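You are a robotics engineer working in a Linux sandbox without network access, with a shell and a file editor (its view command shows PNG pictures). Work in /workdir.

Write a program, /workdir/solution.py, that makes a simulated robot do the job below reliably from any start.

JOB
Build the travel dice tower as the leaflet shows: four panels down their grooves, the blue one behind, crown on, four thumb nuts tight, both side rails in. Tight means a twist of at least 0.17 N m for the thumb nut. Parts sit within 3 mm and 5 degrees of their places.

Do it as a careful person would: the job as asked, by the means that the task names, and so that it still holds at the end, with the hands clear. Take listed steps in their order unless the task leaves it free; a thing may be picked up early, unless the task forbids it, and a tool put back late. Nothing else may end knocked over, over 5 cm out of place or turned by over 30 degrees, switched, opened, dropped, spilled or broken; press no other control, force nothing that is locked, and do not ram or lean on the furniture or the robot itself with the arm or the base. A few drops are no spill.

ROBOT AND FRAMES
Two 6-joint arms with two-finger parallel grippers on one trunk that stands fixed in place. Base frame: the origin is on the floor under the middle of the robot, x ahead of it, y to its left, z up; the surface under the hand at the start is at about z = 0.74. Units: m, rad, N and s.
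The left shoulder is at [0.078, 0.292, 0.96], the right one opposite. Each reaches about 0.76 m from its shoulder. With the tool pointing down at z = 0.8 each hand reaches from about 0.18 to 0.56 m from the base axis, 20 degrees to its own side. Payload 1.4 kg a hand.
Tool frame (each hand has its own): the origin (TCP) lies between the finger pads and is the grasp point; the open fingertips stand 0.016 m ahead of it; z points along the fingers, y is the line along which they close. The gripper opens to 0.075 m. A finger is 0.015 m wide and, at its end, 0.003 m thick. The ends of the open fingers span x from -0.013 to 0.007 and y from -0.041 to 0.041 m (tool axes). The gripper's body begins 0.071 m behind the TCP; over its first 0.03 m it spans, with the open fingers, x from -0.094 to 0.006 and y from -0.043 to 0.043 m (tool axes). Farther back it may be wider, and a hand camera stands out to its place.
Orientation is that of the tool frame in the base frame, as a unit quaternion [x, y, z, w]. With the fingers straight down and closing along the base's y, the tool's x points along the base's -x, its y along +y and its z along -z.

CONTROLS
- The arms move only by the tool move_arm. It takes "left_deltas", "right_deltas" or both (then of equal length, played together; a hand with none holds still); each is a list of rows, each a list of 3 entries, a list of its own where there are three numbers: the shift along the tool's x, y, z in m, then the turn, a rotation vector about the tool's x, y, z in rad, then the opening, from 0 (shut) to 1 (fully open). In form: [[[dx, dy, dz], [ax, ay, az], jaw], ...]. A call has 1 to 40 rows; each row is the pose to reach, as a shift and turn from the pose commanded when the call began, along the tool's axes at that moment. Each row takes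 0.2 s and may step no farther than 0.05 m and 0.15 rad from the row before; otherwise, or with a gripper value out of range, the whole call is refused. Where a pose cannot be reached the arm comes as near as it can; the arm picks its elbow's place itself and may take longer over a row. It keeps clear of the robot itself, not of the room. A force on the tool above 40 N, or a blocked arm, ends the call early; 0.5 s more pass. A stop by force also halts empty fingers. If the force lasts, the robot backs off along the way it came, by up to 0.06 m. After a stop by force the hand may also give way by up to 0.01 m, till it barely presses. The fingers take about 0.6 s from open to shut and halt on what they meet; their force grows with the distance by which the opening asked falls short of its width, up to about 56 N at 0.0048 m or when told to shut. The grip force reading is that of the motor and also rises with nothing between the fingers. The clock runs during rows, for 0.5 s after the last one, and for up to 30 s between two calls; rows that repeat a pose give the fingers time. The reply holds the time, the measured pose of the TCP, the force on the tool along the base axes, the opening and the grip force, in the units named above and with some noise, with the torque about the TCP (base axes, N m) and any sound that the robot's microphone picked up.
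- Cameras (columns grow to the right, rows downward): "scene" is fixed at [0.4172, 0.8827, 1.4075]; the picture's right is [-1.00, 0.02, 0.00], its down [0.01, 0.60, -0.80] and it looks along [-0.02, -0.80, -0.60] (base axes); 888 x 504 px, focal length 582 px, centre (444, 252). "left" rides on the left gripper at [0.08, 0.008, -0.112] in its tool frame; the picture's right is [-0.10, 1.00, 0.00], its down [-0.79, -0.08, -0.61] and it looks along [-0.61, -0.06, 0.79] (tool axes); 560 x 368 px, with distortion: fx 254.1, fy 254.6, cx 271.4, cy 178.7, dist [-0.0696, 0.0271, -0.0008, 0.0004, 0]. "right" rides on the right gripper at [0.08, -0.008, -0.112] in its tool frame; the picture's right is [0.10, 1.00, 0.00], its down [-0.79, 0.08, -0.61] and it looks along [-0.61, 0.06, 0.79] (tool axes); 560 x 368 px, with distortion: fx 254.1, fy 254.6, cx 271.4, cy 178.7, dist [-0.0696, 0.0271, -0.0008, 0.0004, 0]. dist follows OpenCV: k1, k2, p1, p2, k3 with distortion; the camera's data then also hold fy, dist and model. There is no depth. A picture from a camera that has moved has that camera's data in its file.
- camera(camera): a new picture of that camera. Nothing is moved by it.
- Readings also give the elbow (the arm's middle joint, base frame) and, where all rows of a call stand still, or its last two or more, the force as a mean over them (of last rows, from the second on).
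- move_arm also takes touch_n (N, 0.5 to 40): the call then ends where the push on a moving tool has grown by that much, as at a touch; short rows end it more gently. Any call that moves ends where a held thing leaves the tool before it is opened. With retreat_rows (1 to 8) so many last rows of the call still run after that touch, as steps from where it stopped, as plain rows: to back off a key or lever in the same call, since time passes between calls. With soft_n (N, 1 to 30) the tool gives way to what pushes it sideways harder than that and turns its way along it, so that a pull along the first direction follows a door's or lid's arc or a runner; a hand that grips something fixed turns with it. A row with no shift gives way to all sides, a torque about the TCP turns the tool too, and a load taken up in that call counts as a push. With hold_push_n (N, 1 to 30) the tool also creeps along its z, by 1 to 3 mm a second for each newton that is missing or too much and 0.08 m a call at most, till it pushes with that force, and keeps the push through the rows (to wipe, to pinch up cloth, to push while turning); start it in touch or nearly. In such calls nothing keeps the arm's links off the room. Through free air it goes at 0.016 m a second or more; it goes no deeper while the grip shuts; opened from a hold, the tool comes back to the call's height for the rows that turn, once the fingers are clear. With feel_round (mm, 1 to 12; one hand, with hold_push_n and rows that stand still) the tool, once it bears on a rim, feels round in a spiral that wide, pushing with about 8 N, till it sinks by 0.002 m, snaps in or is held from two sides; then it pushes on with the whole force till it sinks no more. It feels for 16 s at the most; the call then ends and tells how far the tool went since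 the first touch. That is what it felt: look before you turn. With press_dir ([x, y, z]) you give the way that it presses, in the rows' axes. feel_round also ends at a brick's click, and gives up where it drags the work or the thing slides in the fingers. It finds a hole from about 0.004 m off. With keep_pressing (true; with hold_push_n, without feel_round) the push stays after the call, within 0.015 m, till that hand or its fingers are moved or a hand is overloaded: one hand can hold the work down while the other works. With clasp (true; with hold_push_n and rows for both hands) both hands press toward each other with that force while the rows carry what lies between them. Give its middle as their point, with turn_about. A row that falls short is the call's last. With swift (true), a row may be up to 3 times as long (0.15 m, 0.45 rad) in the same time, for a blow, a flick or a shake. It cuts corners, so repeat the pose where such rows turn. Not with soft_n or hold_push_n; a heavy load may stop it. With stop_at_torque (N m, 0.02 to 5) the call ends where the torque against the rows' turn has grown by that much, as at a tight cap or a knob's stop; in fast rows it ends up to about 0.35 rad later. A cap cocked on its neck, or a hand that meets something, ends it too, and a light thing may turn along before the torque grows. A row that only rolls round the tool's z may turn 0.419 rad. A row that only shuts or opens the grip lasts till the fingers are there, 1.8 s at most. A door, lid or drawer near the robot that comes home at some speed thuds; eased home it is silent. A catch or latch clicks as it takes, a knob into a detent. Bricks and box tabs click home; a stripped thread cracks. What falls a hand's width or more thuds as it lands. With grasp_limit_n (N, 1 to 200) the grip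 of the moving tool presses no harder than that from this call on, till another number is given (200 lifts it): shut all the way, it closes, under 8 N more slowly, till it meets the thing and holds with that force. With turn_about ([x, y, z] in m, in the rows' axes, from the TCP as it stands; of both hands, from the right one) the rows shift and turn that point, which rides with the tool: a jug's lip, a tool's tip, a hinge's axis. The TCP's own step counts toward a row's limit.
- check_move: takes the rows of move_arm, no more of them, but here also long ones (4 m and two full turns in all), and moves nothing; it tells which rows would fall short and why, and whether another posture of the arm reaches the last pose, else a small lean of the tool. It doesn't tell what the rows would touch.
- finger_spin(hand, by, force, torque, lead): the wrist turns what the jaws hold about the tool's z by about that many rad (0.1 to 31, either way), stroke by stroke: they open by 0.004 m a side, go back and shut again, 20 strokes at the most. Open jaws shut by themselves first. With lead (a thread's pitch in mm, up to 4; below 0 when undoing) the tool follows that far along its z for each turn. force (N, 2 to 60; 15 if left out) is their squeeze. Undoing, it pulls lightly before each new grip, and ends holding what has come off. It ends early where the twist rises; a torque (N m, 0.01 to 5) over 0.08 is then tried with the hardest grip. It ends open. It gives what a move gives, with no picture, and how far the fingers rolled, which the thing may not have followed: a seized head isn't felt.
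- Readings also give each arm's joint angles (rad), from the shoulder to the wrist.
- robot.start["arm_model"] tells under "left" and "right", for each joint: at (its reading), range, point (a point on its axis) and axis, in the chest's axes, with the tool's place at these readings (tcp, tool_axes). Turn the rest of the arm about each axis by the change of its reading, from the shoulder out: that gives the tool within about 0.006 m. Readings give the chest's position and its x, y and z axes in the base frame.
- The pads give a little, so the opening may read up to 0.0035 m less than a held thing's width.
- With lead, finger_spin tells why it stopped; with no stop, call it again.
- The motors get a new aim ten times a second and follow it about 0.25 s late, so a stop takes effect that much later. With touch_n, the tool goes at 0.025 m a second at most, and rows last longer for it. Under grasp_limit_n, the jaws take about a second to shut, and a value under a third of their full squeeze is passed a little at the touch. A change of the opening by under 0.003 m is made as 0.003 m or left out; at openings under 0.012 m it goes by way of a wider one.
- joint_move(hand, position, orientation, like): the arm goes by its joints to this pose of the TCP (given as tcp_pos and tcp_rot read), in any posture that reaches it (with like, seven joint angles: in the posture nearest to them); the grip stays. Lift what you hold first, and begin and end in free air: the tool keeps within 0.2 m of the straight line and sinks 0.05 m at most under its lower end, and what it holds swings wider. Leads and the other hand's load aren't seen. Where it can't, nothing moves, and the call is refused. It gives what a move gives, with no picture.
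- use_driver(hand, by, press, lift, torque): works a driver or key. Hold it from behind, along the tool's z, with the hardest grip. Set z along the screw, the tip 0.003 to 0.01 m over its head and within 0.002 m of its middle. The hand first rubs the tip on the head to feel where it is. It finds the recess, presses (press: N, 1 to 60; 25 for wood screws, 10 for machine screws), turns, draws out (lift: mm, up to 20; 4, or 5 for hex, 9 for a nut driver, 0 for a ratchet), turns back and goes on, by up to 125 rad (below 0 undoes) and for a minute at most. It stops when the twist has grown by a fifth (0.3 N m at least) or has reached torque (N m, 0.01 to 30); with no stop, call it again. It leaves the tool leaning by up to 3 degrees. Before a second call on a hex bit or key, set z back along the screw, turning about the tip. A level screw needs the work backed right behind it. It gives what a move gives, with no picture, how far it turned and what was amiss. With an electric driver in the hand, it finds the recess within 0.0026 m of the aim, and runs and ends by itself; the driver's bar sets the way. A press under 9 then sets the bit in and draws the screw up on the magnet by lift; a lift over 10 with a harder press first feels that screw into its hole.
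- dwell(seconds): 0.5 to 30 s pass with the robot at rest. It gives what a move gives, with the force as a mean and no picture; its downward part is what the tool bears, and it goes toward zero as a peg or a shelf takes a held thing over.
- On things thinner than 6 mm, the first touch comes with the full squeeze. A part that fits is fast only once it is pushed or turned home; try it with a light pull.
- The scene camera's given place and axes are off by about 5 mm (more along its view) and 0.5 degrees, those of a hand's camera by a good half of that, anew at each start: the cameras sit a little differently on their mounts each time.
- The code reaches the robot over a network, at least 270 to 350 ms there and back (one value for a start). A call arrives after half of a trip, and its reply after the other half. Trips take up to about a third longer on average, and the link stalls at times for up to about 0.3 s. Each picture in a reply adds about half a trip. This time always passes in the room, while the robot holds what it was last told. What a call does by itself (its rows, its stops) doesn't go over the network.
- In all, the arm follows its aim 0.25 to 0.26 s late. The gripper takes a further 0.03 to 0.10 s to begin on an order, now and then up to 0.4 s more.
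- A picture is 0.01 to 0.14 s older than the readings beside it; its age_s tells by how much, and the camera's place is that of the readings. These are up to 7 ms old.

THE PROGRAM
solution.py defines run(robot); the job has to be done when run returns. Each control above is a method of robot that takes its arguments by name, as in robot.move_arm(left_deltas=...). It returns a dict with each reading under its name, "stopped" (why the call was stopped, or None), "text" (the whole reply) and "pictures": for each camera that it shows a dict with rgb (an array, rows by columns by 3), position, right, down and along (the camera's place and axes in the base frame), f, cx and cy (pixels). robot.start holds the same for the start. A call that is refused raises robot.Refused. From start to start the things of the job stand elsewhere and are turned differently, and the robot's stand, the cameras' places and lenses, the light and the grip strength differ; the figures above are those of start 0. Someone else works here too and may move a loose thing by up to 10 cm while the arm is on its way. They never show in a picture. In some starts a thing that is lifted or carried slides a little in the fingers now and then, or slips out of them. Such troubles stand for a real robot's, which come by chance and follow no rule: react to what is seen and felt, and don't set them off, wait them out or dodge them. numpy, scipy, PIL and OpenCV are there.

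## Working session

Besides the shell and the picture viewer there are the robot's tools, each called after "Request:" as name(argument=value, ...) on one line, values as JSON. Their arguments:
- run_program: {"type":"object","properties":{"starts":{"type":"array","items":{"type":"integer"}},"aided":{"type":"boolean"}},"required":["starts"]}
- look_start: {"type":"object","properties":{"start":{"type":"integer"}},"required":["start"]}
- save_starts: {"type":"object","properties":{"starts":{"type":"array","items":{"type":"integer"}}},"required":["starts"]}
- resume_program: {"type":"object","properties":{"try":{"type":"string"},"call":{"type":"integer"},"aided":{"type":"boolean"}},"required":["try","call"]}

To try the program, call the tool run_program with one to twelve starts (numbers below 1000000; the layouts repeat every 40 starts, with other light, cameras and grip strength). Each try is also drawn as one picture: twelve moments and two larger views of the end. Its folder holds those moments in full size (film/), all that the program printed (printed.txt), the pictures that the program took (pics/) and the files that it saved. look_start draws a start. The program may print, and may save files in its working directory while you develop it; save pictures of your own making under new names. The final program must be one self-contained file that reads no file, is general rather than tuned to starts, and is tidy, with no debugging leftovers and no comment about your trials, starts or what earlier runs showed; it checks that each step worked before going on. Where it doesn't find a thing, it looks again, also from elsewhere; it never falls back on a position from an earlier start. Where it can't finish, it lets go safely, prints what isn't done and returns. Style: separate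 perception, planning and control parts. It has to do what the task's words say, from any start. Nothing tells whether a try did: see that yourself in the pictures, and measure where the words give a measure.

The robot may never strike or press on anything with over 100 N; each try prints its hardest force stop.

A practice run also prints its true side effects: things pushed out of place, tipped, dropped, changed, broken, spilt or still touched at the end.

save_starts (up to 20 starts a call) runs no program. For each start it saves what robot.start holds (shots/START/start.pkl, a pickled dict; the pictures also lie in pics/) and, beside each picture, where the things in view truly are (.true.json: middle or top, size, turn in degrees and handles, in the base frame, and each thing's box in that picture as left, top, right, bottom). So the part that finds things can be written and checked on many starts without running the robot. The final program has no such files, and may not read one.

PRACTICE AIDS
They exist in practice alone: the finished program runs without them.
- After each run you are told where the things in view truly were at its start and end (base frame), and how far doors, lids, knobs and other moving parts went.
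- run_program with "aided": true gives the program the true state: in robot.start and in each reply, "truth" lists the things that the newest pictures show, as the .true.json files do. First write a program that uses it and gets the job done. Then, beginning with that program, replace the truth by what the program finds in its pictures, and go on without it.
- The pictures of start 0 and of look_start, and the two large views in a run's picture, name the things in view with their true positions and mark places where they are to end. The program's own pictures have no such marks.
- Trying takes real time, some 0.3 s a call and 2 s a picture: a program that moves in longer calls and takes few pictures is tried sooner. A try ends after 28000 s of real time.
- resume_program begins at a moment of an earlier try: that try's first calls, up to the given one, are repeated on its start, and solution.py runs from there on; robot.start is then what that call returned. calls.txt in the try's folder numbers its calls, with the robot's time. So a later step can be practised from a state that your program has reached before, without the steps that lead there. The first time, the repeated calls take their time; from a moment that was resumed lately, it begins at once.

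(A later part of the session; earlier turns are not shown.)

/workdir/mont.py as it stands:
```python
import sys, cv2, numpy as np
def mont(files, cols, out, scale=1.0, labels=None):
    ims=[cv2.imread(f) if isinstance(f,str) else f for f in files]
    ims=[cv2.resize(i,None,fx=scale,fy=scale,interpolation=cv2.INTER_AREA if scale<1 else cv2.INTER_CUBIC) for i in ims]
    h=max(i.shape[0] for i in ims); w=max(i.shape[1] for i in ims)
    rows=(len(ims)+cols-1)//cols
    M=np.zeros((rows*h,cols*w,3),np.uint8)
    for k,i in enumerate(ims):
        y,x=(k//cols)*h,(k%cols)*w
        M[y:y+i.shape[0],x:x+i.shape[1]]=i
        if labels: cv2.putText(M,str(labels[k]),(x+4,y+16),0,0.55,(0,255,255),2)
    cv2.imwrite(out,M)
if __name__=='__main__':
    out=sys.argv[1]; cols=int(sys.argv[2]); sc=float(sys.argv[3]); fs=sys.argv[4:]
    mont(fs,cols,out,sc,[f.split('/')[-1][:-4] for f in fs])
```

```bash
cd /workdir && cat src/40_vision.py && cat src/20_arm.py
```

```text
# ======================================================================
# Perception
# ======================================================================

COLOURS = {  # from the logarithms of red, green and blue, with the fingers taken as grey
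    'green': lambda r, g, b: ramp(g - r, 0.2, 0.4) * ramp(g - b, 0.0, 0.12),
    'blue': lambda r, g, b: ramp(b - r, 0.15, 0.4) * ramp(b - g, 0.1, 0.25),
    'red': lambda r, g, b: ramp(r - g, 0.25, 0.5) * ramp(b - g, -0.22, -0.08),
    'yellow': lambda r, g, b: ramp(1.9 * g - b - 0.9 * r, 0.25, 0.5) * ramp(r - g, -0.1, 0.05),
    'brass': lambda r, g, b: ramp(1.9 * g - b - 0.9 * r, 0.3, 0.55) * ramp(g - b, 0.45, 0.7) * ramp(r - g, -0.1, 0.05),
    'wood': lambda r, g, b: ramp(r - b, 0.24, 0.4) * ramp(r - g, 0.07, 0.14),
    'brown': lambda r, g, b: ramp(r - g, 0.06, 0.13),
    'plain': lambda r, g, b: 1 - COLOURS['wood'](r, g, b),
}


class View:
    """A hand camera's picture, with its lens and the part of it that the gripper leaves free."""

    def __init__(self, hand, picture):
        self.hand, self.rgb = hand, np.asarray(picture['rgb'], np.float32) / 255
        self.height, self.width = self.rgb.shape[:2]
        self.focal = np.array([picture['f'], picture.get('fy', picture['f'])], float)
        self.centre = np.array([picture['cx'], picture['cy']], float) - 0.5
        self.dist = np.array(picture.get('dist', np.zeros(5)), float)
        u, _, vt = np.linalg.svd(np.column_stack([picture['right'], picture['down'], picture['along']]))
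        self.read_pose = pose(u @ vt, picture['position'])
        self.glare = ramp(cv2.blur(self.rgb.max(2), (3, 3)), 0.8, 0.88)
        self.rgb *= 0.42 / max(float(np.median(self.rgb[:self.height // 2])), 0.02)
        self.tone = np.sqrt(self.rgb)
        self.free = np.ones((self.height, self.width), np.uint8)
        self.white = np.zeros(3, np.float32)
        self.cache = {}

    def mask_gripper(self, tool, opening):
        """Leaves out the gripper (tool: its pose in the camera) and takes its grey as white."""
        covered = np.zeros_like(self.free)
        for P in gripper_hulls(opening):
            uv = np.clip(self.project(apply(tool, P)), -2000, 2000)
            cv2.fillConvexPoly(covered, cv2.convexHull(np.rint(uv).astype(np.int32)), 1)
        self.free = 1 - cv2.dilate(covered, np.ones((5, 5), np.uint8))
        logs = np.log(self.rgb[cv2.erode(covered, np.ones((15, 15), np.uint8)) > 0] + 0.02)
        self.white = np.median(logs - logs.mean(1, keepdims=True), 0)
        self.cache = {}

    def project(self, P):
        depth = np.maximum(P[..., 2], 1e-3)
        x, y = P[..., 0] / depth, P[..., 1] / depth
        k1, k2, p1, p2, k3 = self.dist
        r2 = np.minimum(x * x + y * y, 4.0)
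        g = 1 + r2 * (k1 + r2 * (k2 + r2 * k3))
        return np.stack([x * g + 2 * p1 * x * y + p2 * (r2 + 2 * x * x),
                         y * g + p1 * (r2 + 2 * y * y) + 2 * p2 * x * y], -1) * self.focal + self.centre

    def sample(self, image, uv, layer=None):
        """The image's values at these pixels; 0 off the picture and on the gripper."""
        u, v = np.rint(uv[..., 0]), np.rint(uv[..., 1])
        inside = (u > 2) & (u < self.width - 3) & (v > 2) & (v < self.height - 3)
        u, v = np.where(inside, u, 0).astype(int), np.where(inside, v, 0).astype(int)
        return (image[v, u] if layer is None else image[layer, v, u]) * (inside & (self.free[v, u] > 0))

    def shows(self, P):
        """Whether points (in the camera) fall on the free part of the picture."""
        return (self.sample(self.free, self.project(P)) > 0) & (P[..., 2] > 0.02)

    def colour(self, name):
        if name not in self.cache:
            logs = np.log(cv2.GaussianBlur(self.rgb, (0, 0), 0.8) + 0.02) - self.white
            self.cache[name] = COLOURS[name](*cv2.split(logs))
        return self.cache[name]

    def edge_layers(self, blur):
        """How much edge there is near each pixel, for each of twelve directions."""
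        if 'edges' not in self.cache:
            tone = cv2.GaussianBlur(self.tone, (0, 0), 0.8)
            grey = tone.mean(2, keepdims=True)
            tone = np.concatenate([grey * 3 ** 0.5, 2 * (tone - grey)], 2)
            gx, gy = cv2.Sobel(tone, -1, 1, 0, scale=0.125), cv2.Sobel(tone, -1, 0, 1, scale=0.125)
            a, b = (gx * gx - gy * gy).sum(2), 2 * (gx * gy).sum(2)
            power, angle = np.hypot(a, b), np.arctan2(b, a)
            power = power / (power + 0.045 ** 2) * self.free
            self.cache['edges'] = [power * np.exp(3 * (np.cos(angle - k * math.pi / 6) - 1)) for k in range(12)]
        if blur not in self.cache:
            wide = int(4 * blur + 6) | 1
            self.cache[blur] = np.stack([cv2.GaussianBlur(e, (0, 0), blur) - cv2.blur(cv2.blur(e, (wide, wide)), (wide, wide))
                                         for e in self.cache['edges']]) * np.float32(1.5 + blur)
        return self.cache[blur]

    def nearest_edges(self, uv, normal, reach):
        """For each point: the offset (px) along its normal to the likeliest edge, and that edge's weight."""
        s = np.arange(-2 * reach - 2, 2 * reach + 3) * 0.5
        along = np.column_stack([normal[:, 1], -normal[:, 0]])
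        profile = 0
        for t in (-1.2, 0, 1.2):
            X = (uv[:, None] + s[:, None] * normal[:, None] + t * along[:, None]).astype(np.float32)
            profile = profile + cv2.remap(self.tone, X[..., 0], X[..., 1], cv2.INTER_CUBIC, borderMode=cv2.BORDER_REPLICATE) / 3
        step = profile[:, 2:] - profile[:, :-2]
        grey = step.mean(2, keepdims=True)
        m = np.sqrt(3 * grey[..., 0] ** 2 + 4 * ((step - grey) ** 2).sum(2))
        inner, s = m[:, 1:-1], s[2:-2]
        peak = (inner >= m[:, :-2]) & (inner > m[:, 2:]) & (inner > 0.02)
        rank = np.where(peak, np.sqrt(inner) * np.exp(-0.5 * (s / (0.6 * reach)) ** 2), 0)
        i, k = np.arange(len(uv)), rank.argmax(1)
        a, b, c = m[i, k], m[i, k + 1], m[i, k + 2]
        offset = s[k] + 0.25 * np.clip((a - c) / np.minimum(a - 2 * b + c, -1e-6), -1, 1)
        return offset, np.where(rank[i, k] > 0, np.minimum(b / 0.1, 1.0), 0)


class Fit:
    """Fits one shape to one view. Poses are the shape's in the camera; `others` may hide it."""

    def __init__(self, view, shape, others, rng):
        self.view, self.shape, self.others, self.rng = view, shape, others, rng

    def unhidden(self, C, P, inner=False):
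        """With `inner`, a point inside the shape stands for the surface in front of it."""
        seen = ~self.shape.hides(inv(C)[:3, 3], P) | (inner and self.shape.distance(P) < 0)
        seen[seen] = ~self.others.hides(np.zeros(3), apply(C, P[seen]))
        return seen

    def outline(self, C):
        """The visible edge points with their directions, pixels, normals and weights."""
        P, D = self.shape.edges(inv(C)[:3, 3])
        Pc = apply(C, P)
        uv = self.view.project(Pc)
        tangent = self.view.project(apply(C, P + self.shape.step * D)) - uv
        length = np.linalg.norm(tangent, axis=1)
        seen = self.view.shows(Pc) & (length > 0.3)
        seen[seen] = self.unhidden(C, P[seen])
        normal = tangent[seen, ::-1] * (-1, 1) / length[seen, None]
        return P[seen], D[seen], uv[seen], normal, np.minimum(1, length[seen] / 2.5)

    def colour_scores(self, C, poses):
        score = np.zeros(len(poses))
        for colour, P, gain in self.shape.patches:
            P = P[self.unhidden(C, P, True)]
            if len(P):
                score += gain * self.view.sample(self.view.colour(colour), self.view.project(apply(poses, P))).mean(1)
        return score

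    def scores(self, C, poses, blur, count):
        """How well each pose explains the picture, going by what is visible at the pose C."""
        P, D = self.shape.edges(inv(C)[:3, 3])
        pick = self.rng.permutation(len(P))[:4 * count]
        pick = pick[self.unhidden(C, P[pick])][:count]
        if len(pick) < 8:
            return np.zeros(len(poses))
        uv = self.view.project(apply(poses, P[pick]))
        tangent = self.view.project(apply(poses, P[pick] + MM * D[pick])) - uv
        layer = np.rint(np.arctan2(tangent[..., 0], -tangent[..., 1]) * 12 / math.pi).astype(int) % 12
        weight = np.linalg.norm(tangent, axis=2)
        edges = (self.view.sample(self.view.edge_layers(blur), uv, layer) * weight).sum(1) / (weight.sum(1) + 1e-9)
        return edges + self.colour_scores(C, poses)

    def search(self, C, cov, blurs, count=200):
        """A cross-entropy search round the pose C, whose twist has this covariance."""
        mean, spread, stiff = np.zeros(6), cov, np.linalg.inv(cov)
        centre = pose(None, self.shape.middle)
        to_centre = adjoint(inv(centre))

        def posed(x):
            return C @ centre @ twist(to_centre @ x) @ inv(centre)
        for blur in blurs:
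            X = mean + self.rng.standard_normal((count, 6)) @ np.linalg.cholesky(spread).T
            score = self.scores(posed(mean), np.array([posed(x) for x in X]), blur, 200) - 0.002 * (X @ stiff * X).sum(1)
            best = X[np.argsort(-score)[:count // 10]]
            spread = 0.7 * (best - mean).T @ (best - mean) / len(best) + 0.15 * spread
            mean = best[:len(best) // 2].mean(0)
        return posed(mean)

    def refine(self, C, expected, cov, reaches=(3, 2, 2)):
        """Robust least squares on the edges, from C and held loosely to the expected pose."""
        stiff = 0.1 * np.linalg.inv(cov)
        for reach in reaches:
            P, _, uv, normal, share = self.outline(C)
            if len(P) < 12:
                return None
            offset, weight = self.view.nearest_edges(uv, normal, reach)
            Pc = apply(C, P)
            G = np.column_stack([((self.view.project(Pc + 1e-5 * C[:3, k]) - uv) * normal).sum(1) for k in range(3)]) / 1e-5
            J, x, home = np.hstack([G, np.cross(P, G)]), np.zeros(6), untwist(inv(C) @ expected)
            for _ in range(6):
                W = share * weight / (1 + ((offset - J @ x) / (0.2 * reach + 0.1)) ** 2) ** 2
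                H = J.T @ (J * W[:, None])
                x = np.linalg.solve(H + stiff, J.T @ (W * offset) + stiff @ home)
            C = C @ twist(x)
        rest = offset - J @ x
        matched = share * (np.abs(rest) < 0.7) * ramp(weight, 0.15, 0.4)
        return Sighting(C, H, J.T @ (W * rest), matched.sum() / share.sum(), share.sum(), self.colour_share(C))

    def colour_share(self, C):
        """How much of the shape's own colour, or glare, shows where it should (1 if that is not in view)."""
        view, values = self.view, []
        for colour, P, gain in self.shape.patches:
            P = apply(C, P[self.unhidden(C, P, True)])
            uv = view.project(P[view.shows(P)])
            if gain > 0:
                values += list(np.maximum(view.sample(view.colour(colour), uv), 0.8 * view.sample(view.glare, uv)))
        return float(np.mean(values)) if len(values) > 2 else 1.0

    def best(self, C, cov, tries=2):
        """The best fit near an expected pose."""
        corners = self.shape.corners[apply(C, self.shape.corners)[:, 2] > 0.03]
        if not len(corners):
            return None
        uv = self.view.project(apply(C, corners))
        moves = [self.view.project(apply(C @ twist(0.01 * x), corners)) - uv for x in np.linalg.cholesky(cov).T]
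        doubt = 100 * np.median(np.linalg.norm(moves, axis=(0, 2)))
        blurs = [b for b in (6, 6, 4, 4, 2.5, 2.5, 1.5, 1.5) if b < max(2.6, 0.8 * doubt)]
        starts = [C] + [self.search(C, 1.5 * cov, blurs) for _ in range(tries if doubt > 1.0 else 0)]
        found = [s for s in (self.refine(start, C, cov) for start in starts) if s]
        return max(found, key=Sighting.merit, default=None)


class Sighting:
    """A fitted pose with the edges' information about it and how well the shape matched."""

    def __init__(self, C, information, gradient, matched, size, colour):
        self.C, self.information, self.gradient = C, information, gradient
        self.matched, self.size, self.colour = matched, size, colour

    def merit(self):
        return self.matched * self.size / (self.size + 10) * (0.5 + 0.5 * self.colour)


# ---------------------------------------------------------------------- arms

SIDE = {'left': 1.0, 'right': -1.0}
OTHER = {'left': 'right', 'right': 'left'}
OPENING = 0.075
JOINT_RANGE = np.array([[-2.583, 3.019], [-1.536, 2.059], [0.035, 3.054],
                        [-1.536, 1.536], [0.035, 3.107], [-2.059, 2.059]])
JOINT_AXIS = 'zyyyxz'
UPPER_ARM, FOREARM, STRAIGHT_ELBOW = 0.264, math.hypot(0.245, 0.06), math.atan2(0.06, 0.245)
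DOWN = np.diag([-1.0, 1.0, -1.0, 1.0])
FLANGE = shift(-0.044, 0, -0.1663) @ DOWN
# link, mass and its middle in that link
MASSES = [(1, 1.5, (0, 0, 0.13)), (2, 1.0, (0.12, 0, 0.05)), (3, 0.45, (0, 0, -0.05)),
          (4, 0.4, (-0.02, 0, -0.01)), (5, 0.75, (-0.045, 0, -0.07))]


def joint_signs(hand):
    s = SIDE[hand]
    return np.array([-s, 1, 1, 1, s, s])


def shoulder(hand):
    return shift(0.06, 0.3 * SIDE[hand], 0.96)


def links(hand, q, base=None):
    """The six links' poses and the tool's, for one set of joint angles or a stack."""
    a = (np.asarray(q) - [0, 0, math.pi / 2, math.pi / 2, math.pi / 2, 0]) * joint_signs(hand)
    steps = [(0, 0, 0), (0.02, 0, 0), (0, 0, 0.264), (0.245, 0, 0.06), (0, 0, -0.074), (0, 0, 0)]
    T, out = shoulder(hand) if base is None else base, []
    for k, step in enumerate(steps):
        T = T @ pose(None, step) @ turn(JOINT_AXIS[k], a[..., k])
        out.append(T)
    return out + [T @ FLANGE]


def joint_axes(hand, chain):
    return [s * T[..., :3, 'xyz'.index(axis)] for T, axis, s in zip(chain, JOINT_AXIS, joint_signs(hand))]


def gravity_torques(hand, q):
    chain = links(hand, q)
    axes = joint_axes(hand, chain)
    torque = np.zeros(np.shape(q))
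    for link, mass, middle in MASSES:
        p = apply(chain[link], middle)
        for j in range(1, link + 1):
            d = p - chain[j][..., :3, 3]
            torque[..., j] += 9.81 * mass * (d[..., 0] * axes[j][..., 1] - d[..., 1] * axes[j][..., 0])
    return torque


def slack_of(q):
    """How much farther the arm could go (m) before it is stretched out or a joint is at its end."""
    span = np.sqrt(UPPER_ARM ** 2 + FOREARM ** 2 + 2 * UPPER_ARM * FOREARM * np.cos(q[..., 2] - STRAIGHT_ELBOW))
    room = np.minimum(q - JOINT_RANGE[:, 0], JOINT_RANGE[:, 1] - q).min(-1)
    return np.minimum(UPPER_ARM + FOREARM - span, 0.15 * room)


def solve_joints(hand, T):
    """Joint angles for tool poses, and the reach that is left over (m; below 0: out of reach)."""
    s = SIDE[hand]
    w = (T @ inv(FLANGE))[..., :3, 3] - shoulder(hand)[:3, 3]
    swing = np.arctan2(w[..., 1], w[..., 0])
    M = turn('z', -swing) @ T @ DOWN
    pitch = np.arctan2(M[..., 0, 2], M[..., 2, 2])
    lean = np.arcsin(np.clip(-M[..., 1, 2], -1, 1))
    roll = np.arctan2(M[..., 1, 0], M[..., 1, 1])
    r = np.hypot(w[..., 0], w[..., 1]) - 0.02 + 0.074 * np.sin(pitch)
    h = w[..., 2] + 0.074 * np.cos(pitch)
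    bend = np.arccos(np.clip((r * r + h * h - UPPER_ARM ** 2 - FOREARM ** 2) / (2 * UPPER_ARM * FOREARM), -1, 1))
    lift = np.arctan2(r, h) - np.arctan2(FOREARM * np.sin(bend), UPPER_ARM + FOREARM * np.cos(bend))
    elbow = bend + STRAIGHT_ELBOW
    q = np.stack([-s * swing, lift, elbow, pitch - lift - elbow + math.pi, math.pi / 2 + s * lean, s * roll], -1)
    return q, np.minimum(UPPER_ARM + FOREARM - np.hypot(r, h), slack_of(q))


def hand_down(yaw, pitch):
    """A tool pointing down; with pitch > 0 its wrist leans toward its camera's side."""
    return turn('z', yaw) @ DOWN @ turn('y', -np.asarray(pitch))


def hand_balls(opening):
    """Balls (x, y, z, radius in the tool frame) that cover the gripper and its camera."""
    balls = []
    for s in (-1, 1):
        for x, out, z, r in [(1, 2, 13, 3), (-7, 2, 12, 3), (2, 3, 3, 4), (-10, 3, 3, 4), (0, 5, -12, 6),
                             (-17, 5, -12, 6), (0, 8, -32, 9), (-28, 8, -32, 9), (-2, 14, -55, 14), (-48, 12, -55, 13)]:
            balls.append((x, s * (opening / MM / 2 + out), z, r))
        balls += [(x, s * 27, -90, 21) for x in (-12, -44, -76)] + [(-87, s * y, -78, 11) for y in (12, 36)]
    balls += [(-12, 0, -90, 21), (-76, 0, -90, 21), (-44, 0, -125, 42), (-44, 0, -170, 42),
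              (30, 0, -125, 16), (88, 0, -122, 33)]
    return np.array(balls) * MM


def arm_balls(chain, tool_balls):
    """Middles and radii of balls over the whole arm, for a stack of link poses."""
    middles = [apply(chain[1], [(0, 0, z) for z in (0.16, 0.21, 0.264)]),
               apply(chain[2], [(x, 0, 0.06) for x in (0.06, 0.12, 0.18, 0.245)]),
               apply(chain[3], [(0.03, 0, -0.074), (-0.03, 0, -0.074)]),
               apply(chain[6], tool_balls[:, :3])]
    return np.concatenate(middles, -2), np.r_[np.full(9, 0.045), tool_balls[:, 3]]
```

```bash
cd /workdir && cat src/10_geometry.py && cat dev/harness.py && cat build.py
```

```text
"""Builds the travel dice tower with two soft arms and their hand cameras.

Geometry    poses, the arms' kinematics and the shapes of the parts
Perception  fits those shapes to pictures and learns the arms' errors from them
Planning    chooses the frame's place, grips, view points and free paths
Control     moves the arms
The job     the leaflet's steps, each checked before the next
"""
import functools
import itertools
import math

import cv2
import numpy as np
from scipy.sparse.csgraph import dijkstra
from scipy.spatial.transform import Rotation

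# ======================================================================
# Geometry
# ======================================================================

MM = 0.001
TABLE = 0.74


def rot(v):
    return cv2.Rodrigues(np.asarray(v, float))[0]


def rotvec(R):
    v = np.array([R[2, 1] - R[1, 2], R[0, 2] - R[2, 0], R[1, 0] - R[0, 1]]) / 2
    sine, cosine = np.linalg.norm(v), (np.trace(R) - 1) / 2
    if cosine < -0.99:
        return cv2.Rodrigues(np.ascontiguousarray(R))[0].ravel()
    return v * (math.atan2(sine, cosine) / sine if sine > 1e-9 else 1.0)


def pose(R=None, p=(0, 0, 0)):
    T = np.eye(4)
    if R is not None:
        T[:3, :3] = R
    T[:3, 3] = p
    return T


def shift(x=0.0, y=0.0, z=0.0):
    """A translation; arrays give a stack of them."""
    x, y, z = np.broadcast_arrays(x, y, z)
    T = np.tile(np.eye(4), x.shape + (1, 1))
    T[..., 0, 3], T[..., 1, 3], T[..., 2, 3] = x, y, z
    return T


def turn(axis, angle):
    """A turn about 'x', 'y' or 'z'; an array of angles gives a stack of them."""
    i, j = {'x': (1, 2), 'y': (2, 0), 'z': (0, 1)}[axis]
    T = np.tile(np.eye(4), np.shape(angle) + (1, 1))
    T[..., i, i] = T[..., j, j] = np.cos(angle)
    T[..., j, i] = np.sin(angle)
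    T[..., i, j] = -np.sin(angle)
    return T


def flat(x, y, z, yaw):
    return shift(x, y, z) @ turn('z', yaw)


def yaw_of(T):
    return math.atan2(T[1, 0], T[0, 0])


def inv(T):
    out = np.zeros_like(T)
    out[..., :3, :3] = np.swapaxes(T[..., :3, :3], -1, -2)
    out[..., :3, 3] = -(out[..., :3, :3] @ T[..., :3, 3:])[..., 0]
    out[..., 3, 3] = 1
    return out


def apply(T, P):
    """Points (n, 3) moved by a pose or by a stack of poses."""
    P = np.asarray(P, float)
    return P @ np.swapaxes(T[..., :3, :3], -1, -2) + (T[..., None, :3, 3] if P.ndim > 1 else T[..., :3, 3])


def twist(x):
    return pose(rot(x[3:]), x[:3])


def untwist(T):
    return np.r_[T[:3, 3], rotvec(T[:3, :3])]


def adjoint(T):
    R = T[:3, :3]
    return np.block([[R, np.cross(T[:3, 3], R.T).T], [np.zeros((3, 3)), R]])


def apart(A, B):
    """Distance and angle between two poses."""
    d = untwist(inv(A) @ B)
    return np.linalg.norm(d[:3]), np.linalg.norm(d[3:])


def between(A, B, count):
    """Poses on the straight way from A (left out) to B."""
    d = untwist(inv(A) @ B)
    return [A @ twist(d * k / count) for k in range(1, count + 1)]


def through(poses, step, angle):
    """Poses along straight ways from the first of these to the last, no farther apart than told."""
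    way = []
    for A, B in zip(poses, poses[1:]):
        way += between(A, B, max(1, math.ceil(np.max(apart(A, B) / np.array([step, angle])))))
    return way


def wrap(angle, period=2 * math.pi):
    return (angle + period / 2) % period - period / 2


def ramp(x, low, high):
    return np.clip((x - low) / (high - low), 0, 1)


def lattice(*axes):
    return np.column_stack([a.ravel() for a in np.meshgrid(*axes, indexing='ij')]).astype(float)


# ---- dev harness
import pickle as _pk, time as _tm, os as _os, traceback as _tb, copy as _cp
np.set_printoptions(precision=4, suppress=True, linewidth=170)
class _Spy:
    def __init__(s, robot, n=0):
        s.seen = {}
        s._r, s.n, s.start, s.Refused, s.clock, s.log, s.b, s.truth = robot, n, robot.start, robot.Refused, 0, [], None, robot.start.get('truth')
    def __getattr__(s, k):
        f = getattr(s._r, k)
        def g(**kw):
            r = f(**kw); s.n += 1; s.clock = r.get('clock', s.clock); s.truth = r.get('truth') or s.truth
            e = dict(n=s.n, f=k, kw=kw, r={a: b for a, b in r.items() if a not in ('pictures', 'text')}, aim=dict(s.b.arms.aim) if s.b else None)
            if k not in ('camera','move_arm') or r.get('stopped') or set(r) - _KEYS: print('#', s.n, k, [l for l in r.get('text','').split('\n') if not l.startswith(('left_','right_','chest','head','clock','left joints','right joints'))])
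            if k == 'camera' and s.b:
                w = s.b.world
                e['pic'] = {a: b for a, b in r['pictures'][kw['camera']].items() if a != 'rgb'}
                cv2.imwrite('p%04d.png' % s.n, np.ascontiguousarray(r['pictures'][kw['camera']]['rgb'][:, :, ::-1]))
                _pk.dump(dict(e=e, x=w.x, P=w.P, q=w.q, opening=w.opening, mount=w.mount, edge=w.table_edge, things={n: (t.parent, t.T) for n, t in w.things.items()}), open('p%04d.pkl' % s.n, 'wb'))
            s.log.append(e)
            if r.get('truth'):
                for x in r['truth']:
                    if x['name'] in ('tower frame', 'panel stand', 'fittings tray', 'square crown') or x['name'].endswith('panel'):
                        o = s.seen.get(x['name']); c = np.r_[x['centre'], x['yaw'] / 1000, x['tilt'] / 1000]
                        if o is not None and abs(c - o).max() > 0.0025 and (x['name'] in ('tower frame', 'panel stand', 'fittings tray')): print('  TRUE MOVE', x['name'], o, '->', c)
                        if o is None or abs(c - o).max() > 0.0025: s.seen[x['name']] = c
            return r
        return g
_SPY = None
_KEYS = {'stopped', 'clock', 'text', 'pictures', 'truth', 'taken', 'head pan, tilt', 'chest position', 'chest axes'} | {h + k for h in SIDE for k in ('_tcp_pos', '_tcp_rot', '_force', '_mean force', '_ft_torque', '_grip_width', '_grip_force', '_joint angles', '_elbow', " joints allow a turn about the tool's z of")}
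_print = print
_LOG = open('log.txt', 'w')
def print(*a, loud=False):
    _print('[%d %.0fs]' % (_SPY.n, _SPY.clock), *a, flush=True, file=_LOG)
    if loud: _print(*a)
_rec = World.recognise
def _rec2(w, view, name, wider=()):
    T0 = w.pose(name); w._seen = []; t = _tm.process_time()
    r = _rec(w, view, name, wider)
    d = apart(T0, w.pose(name))
    if r is not None: print('  see', view.hand[0], name, r, ' '.join(w._seen), 'moved %.1f %.1f' % (d[0] * 1e3, math.degrees(d[1])), '%.1fs' % (_tm.process_time() - t))
    return r
World.recognise = _rec2
_sig = World.sight
def _sig2(w, view, name, *a, **k):
    s = _sig(w, view, name, *a, **k)
    if hasattr(w, '_seen'): w._seen.append('-' if s is None else '(%.2f n%d c%.1f s%.0f)' % (s.merit(), s.size, s.colour, w.surprise(view.hand, name, s)))
    return s
World.sight = _sig2
_scan = World.scan
def _scan2(w, view, name, *a, **k):
    F = _scan(w, view, name, *a, **k); print('  scan', name, ' '.join('%.2f' % f.merit() for f in F)); return F
World.scan = _scan2
def _save(b, label):
    r, b.arms.robot = b.arms.robot, None; lt = b.world.latest
    b.world.latest = {h: _cp.copy(v) for h, v in lt.items()}
    for v in b.world.latest.values(): v.cache = {}
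    _pk.dump((_SPY.n, {k: v for k, v in vars(b).items() if k not in ('world', 'arms')}, {k: v for k, v in vars(b.arms).items() if k != 'world'},
              {k: v for k, v in vars(b.world).items() if k not in ('things', 'fingers', 'latest')}, {h: vars(v) for h, v in b.world.latest.items()},
              {n: (t.parent, t.T, t.last_seen, t.taken_from) for n, t in b.world.things.items()}), open('ck_%s.pkl' % label.replace(' ', '_'), 'wb'))
    b.arms.robot, b.world.latest = r, lt
def _load(path):
    n, vb, va, vw, lt, th = _pk.load(open(path, 'rb'))
    b = Builder.__new__(Builder); vars(b).update(vb)
    w = b.world = World(_pk.load(open('/workdir/shots/0/start.pkl', 'rb'))); vars(w).update(vw)
    for h, v in lt.items(): w.latest[h] = View.__new__(View); vars(w.latest[h]).update(v); vars(w.latest[h]).setdefault('glare', np.zeros((368, 560), np.float32))
    for k, v in th.items(): t = w.things[k]; t.parent, t.T, t.last_seen, t.taken_from = (v + (None, None))[:4]
    w.charted = vw.get('charted', True)
    b.arms = Arms.__new__(Arms); vars(b.arms).update(va); b.arms.world = w
    return n, b
def run(robot):
    global _SPY
    _SPY = _Spy(robot)
    if RESUME:
        _SPY.n, b = _load(RESUME[0]); b.arms.robot = _SPY
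    else: b = Builder(_SPY)
    _SPY.b = b
    steps = b.steps() + [('clear the hands', None, b.clear_hands)]; names = [t[0] for t in steps]
    try:
        for title, subject, step in steps[names.index(RESUME[1]) if RESUME else 0:]:
            print('=====', title); _save(b, title)
            if title == STOP_AT: break
            if hasattr(b, 'insist'):
                if not b.insist(title, subject, step): print('NOT DONE', title, loud=True); b.insist(*steps[-1]); break
            else: step()
        else: print('ALL DONE', loud=True); _save(b, 'end')
    except Exception as e: print(_tb.format_exc()); _print(title, repr(e))
    finally: _pk.dump(_SPY.log, open('calls.pkl', 'wb'))
#!/usr/bin/env python
# build.py final | build.py [stop=TITLE] [resume=RUNDIR:TITLE] [extra=file]
import sys,glob,pickle
a=dict(x.split('=',1) for x in sys.argv[1:] if '=' in x)
src=''.join(open(f).read() for f in sorted(glob.glob('/workdir/src/*.py')))
if 'final' not in sys.argv:
    res=None
    if 'resume' in a:
        d,t=a['resume'].split(':'); d=glob.glob('/workdir/runs/'+d)[0]; p=d+'/ck_%s.pkl'%t.replace(' ','_'); res=(p,t); print('resume',d,'call',pickle.load(open(p,'rb'))[0])
    src+='\nRESUME=%r\nSTOP_AT=%r\n'%(res,a.get('stop'))+open('/workdir/dev/harness.py').read()
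    if 'extra' in a: src+=open(a['extra']).read()
compile(src,'solution.py','exec'); open('/workdir/solution.py','w').write(src)
```

```bash
cd /workdir && ls runs | tail -12; for s in 82 75; do echo == $s; grep -n -E "tighten the|# |stroke" runs/024_start$s/log.txt | cut -c1-260 | tail -32; done
```

```text
019_start12
020_start12
021_start12
022_start12
023_start42
023_start43
023_start57
023_start65
024_start44
024_start73
024_start75
024_start82
== 82
522:[492 1142s] tighten the nut 2: the left arm stopped: out of reach
526:[499 1154s] # 499 move_arm ['left hand out of reach, approached as far as the arm can: row 1 (row 1: joint 4 at its end (1 is at the shoulder); short by 0.007 m and 0.035 rad)']
527:[499 1154s] tighten the nut 2: the left arm stopped: out of reach
531:[504 1167s] # 504 move_arm ['left hand out of reach, approached as far as the arm can: row 1 (row 1: joint 4 at its end (1 is at the shoulder); short by 0.004 m and 0.017 rad)']
532:[504 1167s] tighten the nut 2: the left arm stopped: out of reach
539:[510 1177s] tighten the nut 2: the left arm does not reach that far
543:[515 1186s] # 515 move_arm ['left hand out of reach, approached as far as the arm can: row 1 (row 1: joint 4 at its end (1 is at the shoulder); short by 0.003 m and 0.017 rad)']
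544:[515 1186s] tighten the nut 2: the left arm stopped: out of reach
554:[529 1212s] stroke 6.046679956400375 False False
558:[533 1225s] stroke 5.705326194010513 False False
562:[537 1238s] stroke 5.153771245014677 False False
566:[541 1250s] stroke 4.522593575447681 False False
570:[545 1262s] stroke 3.6440923609783735 False False
574:[549 1275s] stroke 3.5279757284748245 False False
578:[553 1287s] stroke 3.207623466133874 False False
582:[557 1299s] stroke 2.5844751622682014 False False
586:[561 1311s] stroke 2.1404146420330448 False False
590:[565 1325s] stroke 1.513434241688566 False False
591:[567 1334s] # 567 move_arm ['stopped in row 6 (left hand): the torque grew by the amount asked; the commanded pose is now the measured one']
595:[569 1336s] stroke 0.6478287391158133 False True
600:[585 1358s] stroke 0.49609966807082073 True True
601:[587 1362s] ===== tighten the nut 3
602:[588 1364s] # 588 move_arm ['left hand out of reach, approached as far as the arm can: row 5 (row 5: joint 4 at its end (1 is at the shoulder); short by 0.009 m and 0.017 rad)']
603:[588 1364s] tighten the nut 3: the left arm stopped: out of reach
610:[594 1375s] tighten the nut 3: the left arm does not reach that far
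614:[600 1394s] # 600 move_arm ['left hand out of reach, approached as far as the arm can: row 1 (row 1: joint 4 at its end (1 is at the shoulder); short by 0.004 m and 0.017 rad)']
615:[600 1394s] tighten the nut 3: the left arm stopped: out of reach
623:[608 1414s] tighten the nut 3: the left arm does not reach that far
631:[616 1431s] tighten the nut 3: the left arm does not reach that far
639:[624 1447s] tighten the nut 3: the left arm does not reach that far
646:[631 1465s] tighten the nut 3: the left arm does not reach that far
647:[631 1465s] NOT DONE tighten the nut 3
== 75
458:[454 1071s] stroke 1.839617335838012 False False
462:[458 1080s] stroke 1.4491175142186952 False False
466:[462 1090s] stroke 1.0684472694011127 False False
470:[466 1099s] stroke 0.7325718008201754 False False
474:[470 1109s] stroke 0.39201058834634206 False False
475:[472 1116s] # 472 move_arm ['stopped in row 7 (left hand): the torque grew by the amount asked; the commanded pose is now the measured one']
479:[474 1118s] stroke 0.19246891692201173 False True
484:[485 1134s] stroke 0.20828061996866487 True True
485:[487 1138s] ===== tighten the nut 3
492:[497 1162s] stroke 5.049922166857707 False False
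496:[501 1174s] stroke 4.58959785520649 False False
500:[505 1185s] stroke 4.0477075342249815 False False
504:[509 1198s] stroke 3.4457324016286814 False False
508:[513 1209s] stroke 2.843003848677833 False False
512:[517 1220s] stroke 2.2474109738054024 False False
516:[521 1232s] stroke 1.6564015365597429 False False
520:[525 1242s] stroke 1.0337378858927548 False False
524:[529 1255s] stroke 0.3833604939164903 False False
525:[531 1264s] # 531 move_arm ['stopped in row 12 (right hand): the torque grew by the amount asked; the commanded pose is now the measured one']
529:[533 1266s] stroke -0.015274691008287933 False True
534:[543 1281s] stroke -0.24864561589757472 True True
535:[545 1286s] ===== tighten the nut 4
536:[546 1287s] # 546 move_arm ['right hand out of reach, approached as far as the arm can: row 3 (row 3: joint 4 at its end (1 is at the shoulder); short by 0.009 m and 0.017 rad)']
537:[546 1287s] tighten the nut 4: the right arm stopped: out of reach
544:[553 1296s] tighten the nut 4: the right arm does not reach that far
551:[562 1321s] tighten the nut 4: the right arm does not reach that far
558:[570 1333s] tighten the nut 4: the right arm does not reach that far
562:[575 1344s] # 575 move_arm ['right hand out of reach, approached as far as the arm can: row 9 (row 9: joint 4 at its end (1 is at the shoulder); short by 0.005 m and 0.052 rad)']
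563:[575 1344s] tighten the nut 4: the right arm stopped: out of reach
570:[581 1360s] tighten the nut 4: the right arm does not reach that far
577:[586 1368s] tighten the nut 4: the right arm does not reach that far
578:[586 1368s] NOT DONE tighten the nut 4
```

```bash
cd /workdir && cat src/30_shapes.py | sed -n 1,236p; cat dev/off.py
```

```text
# ---------------------------------------------------------------------- shapes

def box(x, y, z, T=None):
    """A box from its spans in mm, as (pose of its middle, half sizes)."""
    low, high = np.sort(np.array([x, y, z], float) * MM).T
    middle = pose(None, (low + high) / 2)
    return (middle if T is None else T @ middle), (high - low) / 2


class Solid:
    """A union of boxes."""

    def __init__(self, boxes):
        self.boxes = list(boxes)
        self.into = inv(np.array([b[0] for b in self.boxes]).reshape(-1, 4, 4))
        self.half = np.array([b[1] for b in self.boxes]).reshape(-1, 1, 3)

    def placed(self, T):
        return [(T @ middle, half) for middle, half in self.boxes]

    def distance(self, P):
        d = np.abs(apply(self.into, P.reshape(-1, 3))) - self.half
        d = np.linalg.norm(np.maximum(d, 0), axis=2) + np.minimum(d.max(2), 0)
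        return d.min(0, initial=1.0).reshape(P.shape[:-1])

    def hides(self, eye, P):
        origin = apply(self.into, eye[None])
        way = apply(self.into, P) - origin
        way[np.abs(way) < 1e-9] = 1e-9
        half = self.half - 0.05 * MM
        a, b = (-half - origin) / way, (half - origin) / way
        enter, leave = np.minimum(a, b).max(2), np.maximum(a, b).min(2)
        end = 1 - 0.4 * MM / np.linalg.norm(P - eye, axis=1)
        return ((enter < leave) & (enter < end) & (leave > 0)).any(0)


class Shape(Solid):
    """A solid with what a camera sees of it: points on its edges, and patches of known colour.

    Lines, rings and rods are in mm. `core` boxes hide things but show no edges of their own.
    """

    def __init__(self, boxes=(), core=(), lines=(), rings=(), rods=(), patches=(), step=3.0):
        super().__init__(list(boxes) + list(core))
        self.step, self.rods = step * MM, np.array(rods, float) * MM
        self.patches = [(colour, np.asarray(P, float) * MM, gain) for colour, P, gain in patches]
        edges = [self._box_edge(T, half, axis, u, v) for T, half in boxes
                 for axis in range(3) for u in (-1, 1) for v in (-1, 1)]
        for line in lines:
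            line = np.array(line, float) * MM
            edges += [self._line(a, b) for a, b in zip(line, line[1:])]
        for x, y, z, radius in rings:
            t = np.linspace(0, 2 * math.pi, max(10, int(6 * radius / step)), endpoint=False)
            edges.append((np.column_stack([x + radius * np.cos(t), y + radius * np.sin(t), z + 0 * t]) * MM,
                          np.column_stack([-np.sin(t), np.cos(t), 0 * t])))
        self.points, self.tangents = (np.vstack(a) for a in zip(*edges))
        self.corners = lattice(*zip(self.points.min(0), self.points.max(0)))
        self.middle = self.corners.mean(0)
        self.extent = self.corners[-1] - self.middle
        self.radius = np.linalg.norm(self.extent)

    def _line(self, a, b):
        length = np.linalg.norm(b - a)
        n = max(2, int(length / self.step))
        return a + np.outer((np.arange(n) + 0.5) / n, b - a), np.tile((b - a) / length, (n, 1))

    def _box_edge(self, T, half, axis, u, v):
        """One edge of a box, without the stretches where another box goes on flush."""
        i, j = (axis + 1) % 3, (axis + 2) % 3
        U, V, along = u * T[:3, i], v * T[:3, j], T[:3, axis] * half[axis]
        middle = T[:3, 3] + U * half[i] + V * half[j]
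        P, D = self._line(middle - along, middle + along)
        beside, above, across = (self.distance(P + 0.2 * MM * d) < 0 for d in (U - V, V - U, U + V))
        real = ~(beside | above | across) | ((beside ^ above) & across)
        return P[real], D[real]

    def edges(self, eye):
        """Edge points and their directions, with the rods' outlines as seen from the eye."""
        P, D = [self.points], [self.tangents]
        for x, y, radius, low, high in self.rods:
            toward = math.atan2(eye[1] - y, eye[0] - x)
            graze = math.acos(min(1, radius / max(math.hypot(eye[0] - x, eye[1] - y), 1e-6)))
            for a in (toward - graze, toward + graze):
                u, v = x + radius * math.cos(a), y + radius * math.sin(a)
                points, tangents = self._line(np.array([u, v, low]), np.array([u, v, high]))
                P.append(points)
                D.append(tangents)
        return np.vstack(P), np.vstack(D)


# The kit's measures in mm. Every part has its origin under its middle; the frame's x points to the felt.
TOWER_X, POST, POST_TOP, STUD_TOP, BASE_TOP, PANEL_TOP = -54.4, 45.0, 152.5, 172.5, 16.5, 152.0
SLOT_X, SLOT_Y, SLOT_FLOOR, STAND_TOP = 53.0, 45.1, 11.0, 26.0
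PANEL_HALF, CROWN_HALF, CROWN_HEIGHT, CROWN_HOLE = 39.5, 59.0, 12.0, 31.0
NUT_RADIUS, NUT_HEIGHT, NUT_TRAVEL, RAIL_HALF, RAIL_HEIGHT, TRAY_FLOOR = 11.55, 15.0, 6.0, 48.0, 30.0, 6.0
STUDS = [(TOWER_X + u * POST, v * POST) for u in (-1, 1) for v in (-1, 1)]
PANELS = ('yellow', 'red', 'blue', 'clear')
NUTS = ('nut 1', 'nut 2', 'nut 3', 'nut 4')
RAILS = ('rail 1', 'rail 2')
FITTINGS = ('crown',) + NUTS + RAILS
BASES = ('frame', 'stand', 'tray')
PANEL_HEIGHT = {'yellow': 102.0, 'red': 134.0, 'blue': 134.0, 'clear': 134.0}
PANEL_RAMP = {'yellow': 44.2, 'red': 107.5}


def mm_pose(x, y, z, degrees=0):
    return flat(x * MM, y * MM, z * MM, math.radians(degrees))


IN_STAND = {'yellow': mm_pose(-58, -30, 8) @ turn('x', 0.035), 'red': mm_pose(58, 55, 8) @ turn('x', 0.035),
            'blue': mm_pose(-58, 55, 8), 'clear': mm_pose(58, -30, 8)}
SEAT = {'yellow': mm_pose(TOWER_X + POST, 0, PANEL_TOP - 102, -90), 'red': mm_pose(TOWER_X - POST, 0, PANEL_TOP - 134, 90),
        'blue': mm_pose(TOWER_X, POST, PANEL_TOP - 134), 'clear': mm_pose(TOWER_X, -POST, PANEL_TOP - 134, 180),
        'crown': mm_pose(TOWER_X, 0, POST_TOP),
        **{name: mm_pose(x, y, POST_TOP + CROWN_HEIGHT) for name, (x, y) in zip(NUTS, STUDS)},
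        **{name: mm_pose(SLOT_X, s * SLOT_Y, SLOT_FLOOR) for name, s in zip(RAILS, (-1, 1))}}
NUT_REST = mm_pose(TOWER_X + POST, 0, POST_TOP + CROWN_HEIGHT)


def span(low, high, count):
    return np.linspace(low, high, count)


def frame_shape(fitted=()):
    """The frame; `fitted` holds boxes of parts that hide some of it."""
    top = (SLOT_FLOOR, BASE_TOP)
    boxes = [box((-120, 120), (-68.1, 68.1), (0, SLOT_FLOOR)), box((-120, 4.5), (-68.1, 68.1), top),
             box((101.5, 120), (-68.1, 68.1), top), box((4.5, 101.5), (-39.6, 39.6), top),
             box((4.5, 101.5), (50.7, 68.1), top), box((4.5, 101.5), (-50.7, -68.1), top),
             box((105.1, 114.8), (-49.8, 49.8), (BASE_TOP, 39.8)),
             box((-85, 0), (-33.3, 33.3), (-4, 0), mm_pose(-14.2, 0, 18.0) @ turn('y', 0.33))]
    for u, v in itertools.product((-1, 1), repeat=2):
        post = mm_pose(TOWER_X + u * POST, v * POST, 0)
        for x, y, z in [((-5, 10), (-5, 10), POST_TOP), ((-10, -5), (3, 10), POST_TOP),
                        ((3, 10), (-10, -5), POST_TOP), ((-10, -3), (-10, -3), POST_TOP)] + [((-3, 3), (-10, -5), 50)] * (u > 0):
            boxes.append(box(u * np.array(x), v * np.array(y), (BASE_TOP, z), post))
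    felt = [(105.1, -38.1, 18.5), (-6.8, -38.1, 18.5), (-6.8, 38.1, 18.5), (105.1, 38.1, 18.5)]
    posts = np.vstack([lattice([x - 10.5, x + 10.5], [y + 5 * np.sign(y)], span(40, 150, 3)) for x, y in STUDS])
    studs = [box((x - 2.1, x + 2.1), (y - 2.1, y + 2.1), (POST_TOP, STUD_TOP - 1)) for x, y in STUDS]
    return Shape(boxes, core=studs + list(fitted), lines=[felt], rings=[(x, y, STUD_TOP, 1.6) for x, y in STUDS],
                 rods=[(x, y, 3.05, POST_TOP + 2, STUD_TOP - 3) for x, y in STUDS],
                 patches=[('green', lattice(span(5, 98, 6), span(-31, 31, 5), [19]), 0.5),
                          ('green', lattice(span(5, 115, 6), [-52, 52], [19]), -0.3),
                          ('wood', posts, 0.05)])


def panel_boxes(name, T=None):
    T = np.eye(4) if T is None else T
    boxes = [box((-PANEL_HALF, PANEL_HALF), (-2.5, 2.5), (0, PANEL_HEIGHT[name]), T)]
    if name in PANEL_RAMP:
        boxes.append(box((-33, 33), (-53, 1), (-3.5, 0), T @ mm_pose(0, -2.5, PANEL_RAMP[name]) @ turn('x', 0.418)))
    return boxes


def panel_faces(name):
    return lattice(span(-33, 33, 5), [0], span(25, PANEL_HEIGHT[name] - 4, 6))


def panel_shape(name):
    return Shape(panel_boxes(name), patches=[(name, panel_faces(name), 0.3)] * (name != 'clear'), step=2.5)


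def stand_shape(filled=()):
    """The stand; while it is looked for, with the coloured panels that it holds."""
    boxes, patches = [box((-115, 115), (-85, 85), (0, STAND_TOP))], []
    for name in filled:
        boxes += panel_boxes(name, IN_STAND[name])
        patches.append((name, apply(IN_STAND[name], panel_faces(name) * MM) / MM, 0.25))
    slots = [apply(IN_STAND[name], np.array([(-40.5, y, 18), (40.5, y, 18)]) * MM) / MM
             for name in PANELS for y in (-3.2, 3.2)]
    return Shape(boxes, lines=slots, patches=patches)


def tray_shape():
    wall = (TRAY_FLOOR, 13)
    boxes = [box((-140, 140), (-107.5, 107.5), (0, TRAY_FLOOR))]
    for s in (-1, 1):
        boxes += [box((s * 140, s * 134), (-107.5, 107.5), wall), box((-134, 134), (s * 107.5, s * 101.5), wall)]

    def rim(x, y, z):
        return np.vstack([lattice(span(-x, x, 7), [-y, y], [z]), lattice([-x, x], span(-y, y, 6), [z])])
    return Shape(boxes, patches=[('wood', rim(124, 91, 6.5), -0.4), ('plain', rim(152, 120, 0.5), -0.4)], step=4)


def crown_shape():
    o, i, z = CROWN_HALF, CROWN_HOLE, (0, CROWN_HEIGHT)
    boxes = [box((s * o, s * i), (-o, o), z) for s in (-1, 1)] + [box((-i, i), (s * o, s * i), z) for s in (-1, 1)]
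    top = lattice(span(-52, 52, 8), span(-52, 52, 8), [CROWN_HEIGHT - 2])
    return Shape(boxes, rings=[(u * POST, v * POST, CROWN_HEIGHT, 3.4) for u in (-1, 1) for v in (-1, 1)],
                 patches=[('brown', top[np.abs(top[:, :2]).max(1) > 35], 0.2)], step=2.5)


def nut_shape():
    core = [box((-10.9, 10.9), (-2.9, 2.9), (3.3, NUT_HEIGHT - 0.1), turn('z', k * math.pi / 6)) for k in range(6)]
    core += [box((-6.2, 6.2), (-2.6, 2.6), (0.1, 3.3), turn('z', k * math.pi / 4)) for k in range(4)]
    t = np.arange(8) * math.pi / 4

    def ring(radius, z):
        return np.column_stack([radius * np.cos(t), radius * np.sin(t), np.full(8, z)])
    return Shape(core=core, rings=[(0, 0, NUT_HEIGHT, NUT_RADIUS), (0, 0, NUT_HEIGHT, 3.1), (0, 0, 3.2, NUT_RADIUS), (0, 0, 0, 7)],
                 rods=[(0, 0, NUT_RADIUS, 4, NUT_HEIGHT - 1)], step=1.5,
                 patches=[('brass', np.vstack([ring(7, 13), ring(7, 8)]), 0.6), ('brass', ring(22, 0), -0.2)])


def rail_shape():
    faces = lattice(span(-44, 44, 6), [0], [10, 18, 26])
    ends = lattice([-53, 53], [-2, 2], [10, 18, 26])
    return Shape([box((-RAIL_HALF, RAIL_HALF), (-5, 5), (0, RAIL_HEIGHT))], step=2,
                 patches=[('brown', faces, 0.4), ('brown', ends, -0.12)])


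def finger_shape():
    """The outline of the fully open fingers as the hand's own camera sees it."""
    lines = [[(-14.7, 37.5, 5), (-37.55, 37.5, -30)], [(4.89, 38.37, 16), (4.89, 39.57, 16)],
             [(4.89, 41.57, 11), (6, 44.35, -10), (6, 47.22, -18), (8, 53.42, -38)]]
    return Shape(lines=[np.array(line) * (1, s, 1) for line in lines for s in (-1, 1)], step=1)


def gripper_boxes(opening, T):
    """Boxes that hide what lies behind a gripper from the other hand's camera."""
    half = opening / MM / 2
    boxes = [box((-96, 10), (-48, 48), (-68, -210), T), box((10, 115), (-25, 25), (-92, -150), T)]
    for s in (-1, 1):
        for x, out, z in [((-14, 7), 6, (0, 17)), ((-26, 7), 10, (-16, 0)), ((-42, 9), 18, (-38, -16)), ((-60, 11), 30, (-68, -38))]:
            boxes.append(box(x, (s * (half - 0.5), s * (half + out)), z, T))
    return boxes


def gripper_hulls(opening):
    """Corners of convex pieces that cover the gripper in its own camera's picture."""
    tip = [(5, 0, 16), (5, 4, 16), (-10, 0, 13), (-15, 0, 5), (6, 8, -12), (-26, 0, -12)]
    root = [(6, 8, -12), (-26, 0, -12), (-55, 0, -56), (10, 0, -64), (10, 30, -64), (8, 17, -38)]
    fingers = [(np.array(piece) + (0, opening / MM / 2, 0)) * (1, s, 1) for piece in (tip, root) for s in (-1, 1)]
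    return [P * MM for P in fingers + [lattice([-94, -30, 12], [-60, 0, 60], [-62, -100])]]
# offline helpers: exec this file
import glob as _g, sys, pickle, time, os
for _f in sorted(_g.glob('/workdir/src/*.py')): exec(compile(open(_f).read(),_f,'exec'))
sys.path[:0]=['/workdir','/workdir/dev']
from mont import mont
np.set_printoptions(precision=3,suppress=True,linewidth=190)
def draw(view, items, sc=2, crop=None, gamma=0.7):
    im=(255*np.clip(view.rgb[:,:,::-1]*1.1,0,1)**gamma).astype(np.uint8)
    im[(cv2.dilate(view.free,np.ones((3,3),np.uint8))-view.free)>0]=(255,200,0)
    im=cv2.resize(im,None,fx=sc,fy=sc,interpolation=cv2.INTER_CUBIC)
    for uv,col in items:
        for u,v in (uv+0.5)*sc-0.5:
            if abs(u)<9999 and abs(v)<9999: cv2.circle(im,(int(round(u*16)),int(round(v*16))),11,col,-1,cv2.LINE_AA,4)
    if crop: im=im[crop[1]*sc:crop[3]*sc,crop[0]*sc:crop[2]*sc]
    return np.ascontiguousarray(im[::-1,::-1])
def marks(w,view,name,C=None,shape=None):
    f=w.fitter(view,name,shape); P,D,uv,n,sh=f.outline(w.expect(view.hand,name)[0] if C is None else C)
    if not len(P): return []
    off,wt=view.nearest_edges(uv,n,2); g=(abs(off)<0.7)&(wt>0)
    return [(uv[g],(0,255,0)),(uv[~g],(0,0,255))]
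def overlay(w,view,names=None,**kw): return draw(view,[m for n in (names or w.known()) for m in marks(w,view,n)],**kw)
def start_of(s): return pickle.load(open(f'/workdir/shots/{s}/start.pkl','rb'))
def snap(run,n):
    """World and view as they were at picture call n of a run dir (glob)."""
    d=_g.glob('/workdir/runs/'+run)[0]; S=pickle.load(open(d+'/p%04d.pkl'%n,'rb')); w=World(start_of(0))
    w.charted=True; w.x,w.P,w.q,w.opening,w.mount,w.table_edge=S['x'],S['P'],S['q'],S['opening'],S['mount'],S['edge']
    for k,(p,T) in S['things'].items(): w.things[k].parent,w.things[k].T=p,T
    pic=dict(S['e']['pic'],rgb=cv2.imread(d+'/p%04d.png'%n)[:,:,::-1])
    return w,w.view(S['e']['kw']['camera'],pic)
def at_call(run,pic,n):
    """World of picture call `pic` with the arms as read after call n."""
    w,v=snap(run,pic); d=_g.glob('/workdir/runs/'+run)[0]
    e=[e for e in pickle.load(open(d+'/calls.pkl','rb')) if e['n']==n][0]['r']
    for h in SIDE: w.q[h]=np.delete(e[h+'_joint angles'],2); w.opening[h]=e[h+'_grip_width']
    return w
def nearest(w,hand,but=()):
    B=hand_balls(w.opening[hand]); P,r=arm_balls(w.chain(hand,w.q[hand]),B); lab=['arm%d'%i for i in range(9)]+[str((b*1e3).round().astype(int)) for b in B]
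    for n in w.known():
        if w.root(n)!=hand and n not in but:
            g=w.things[n].shape.distance(apply(inv(w.pose(n)),P))-r
            if g.min()<0.02: print('  ',n,'%.1f'%(g.min()*1e3),lab[g.argmin()])
    g=surroundings(w).distance(P)-r; print('   fixed %.1f'%(g.min()*1e3),lab[g.argmin()])
```

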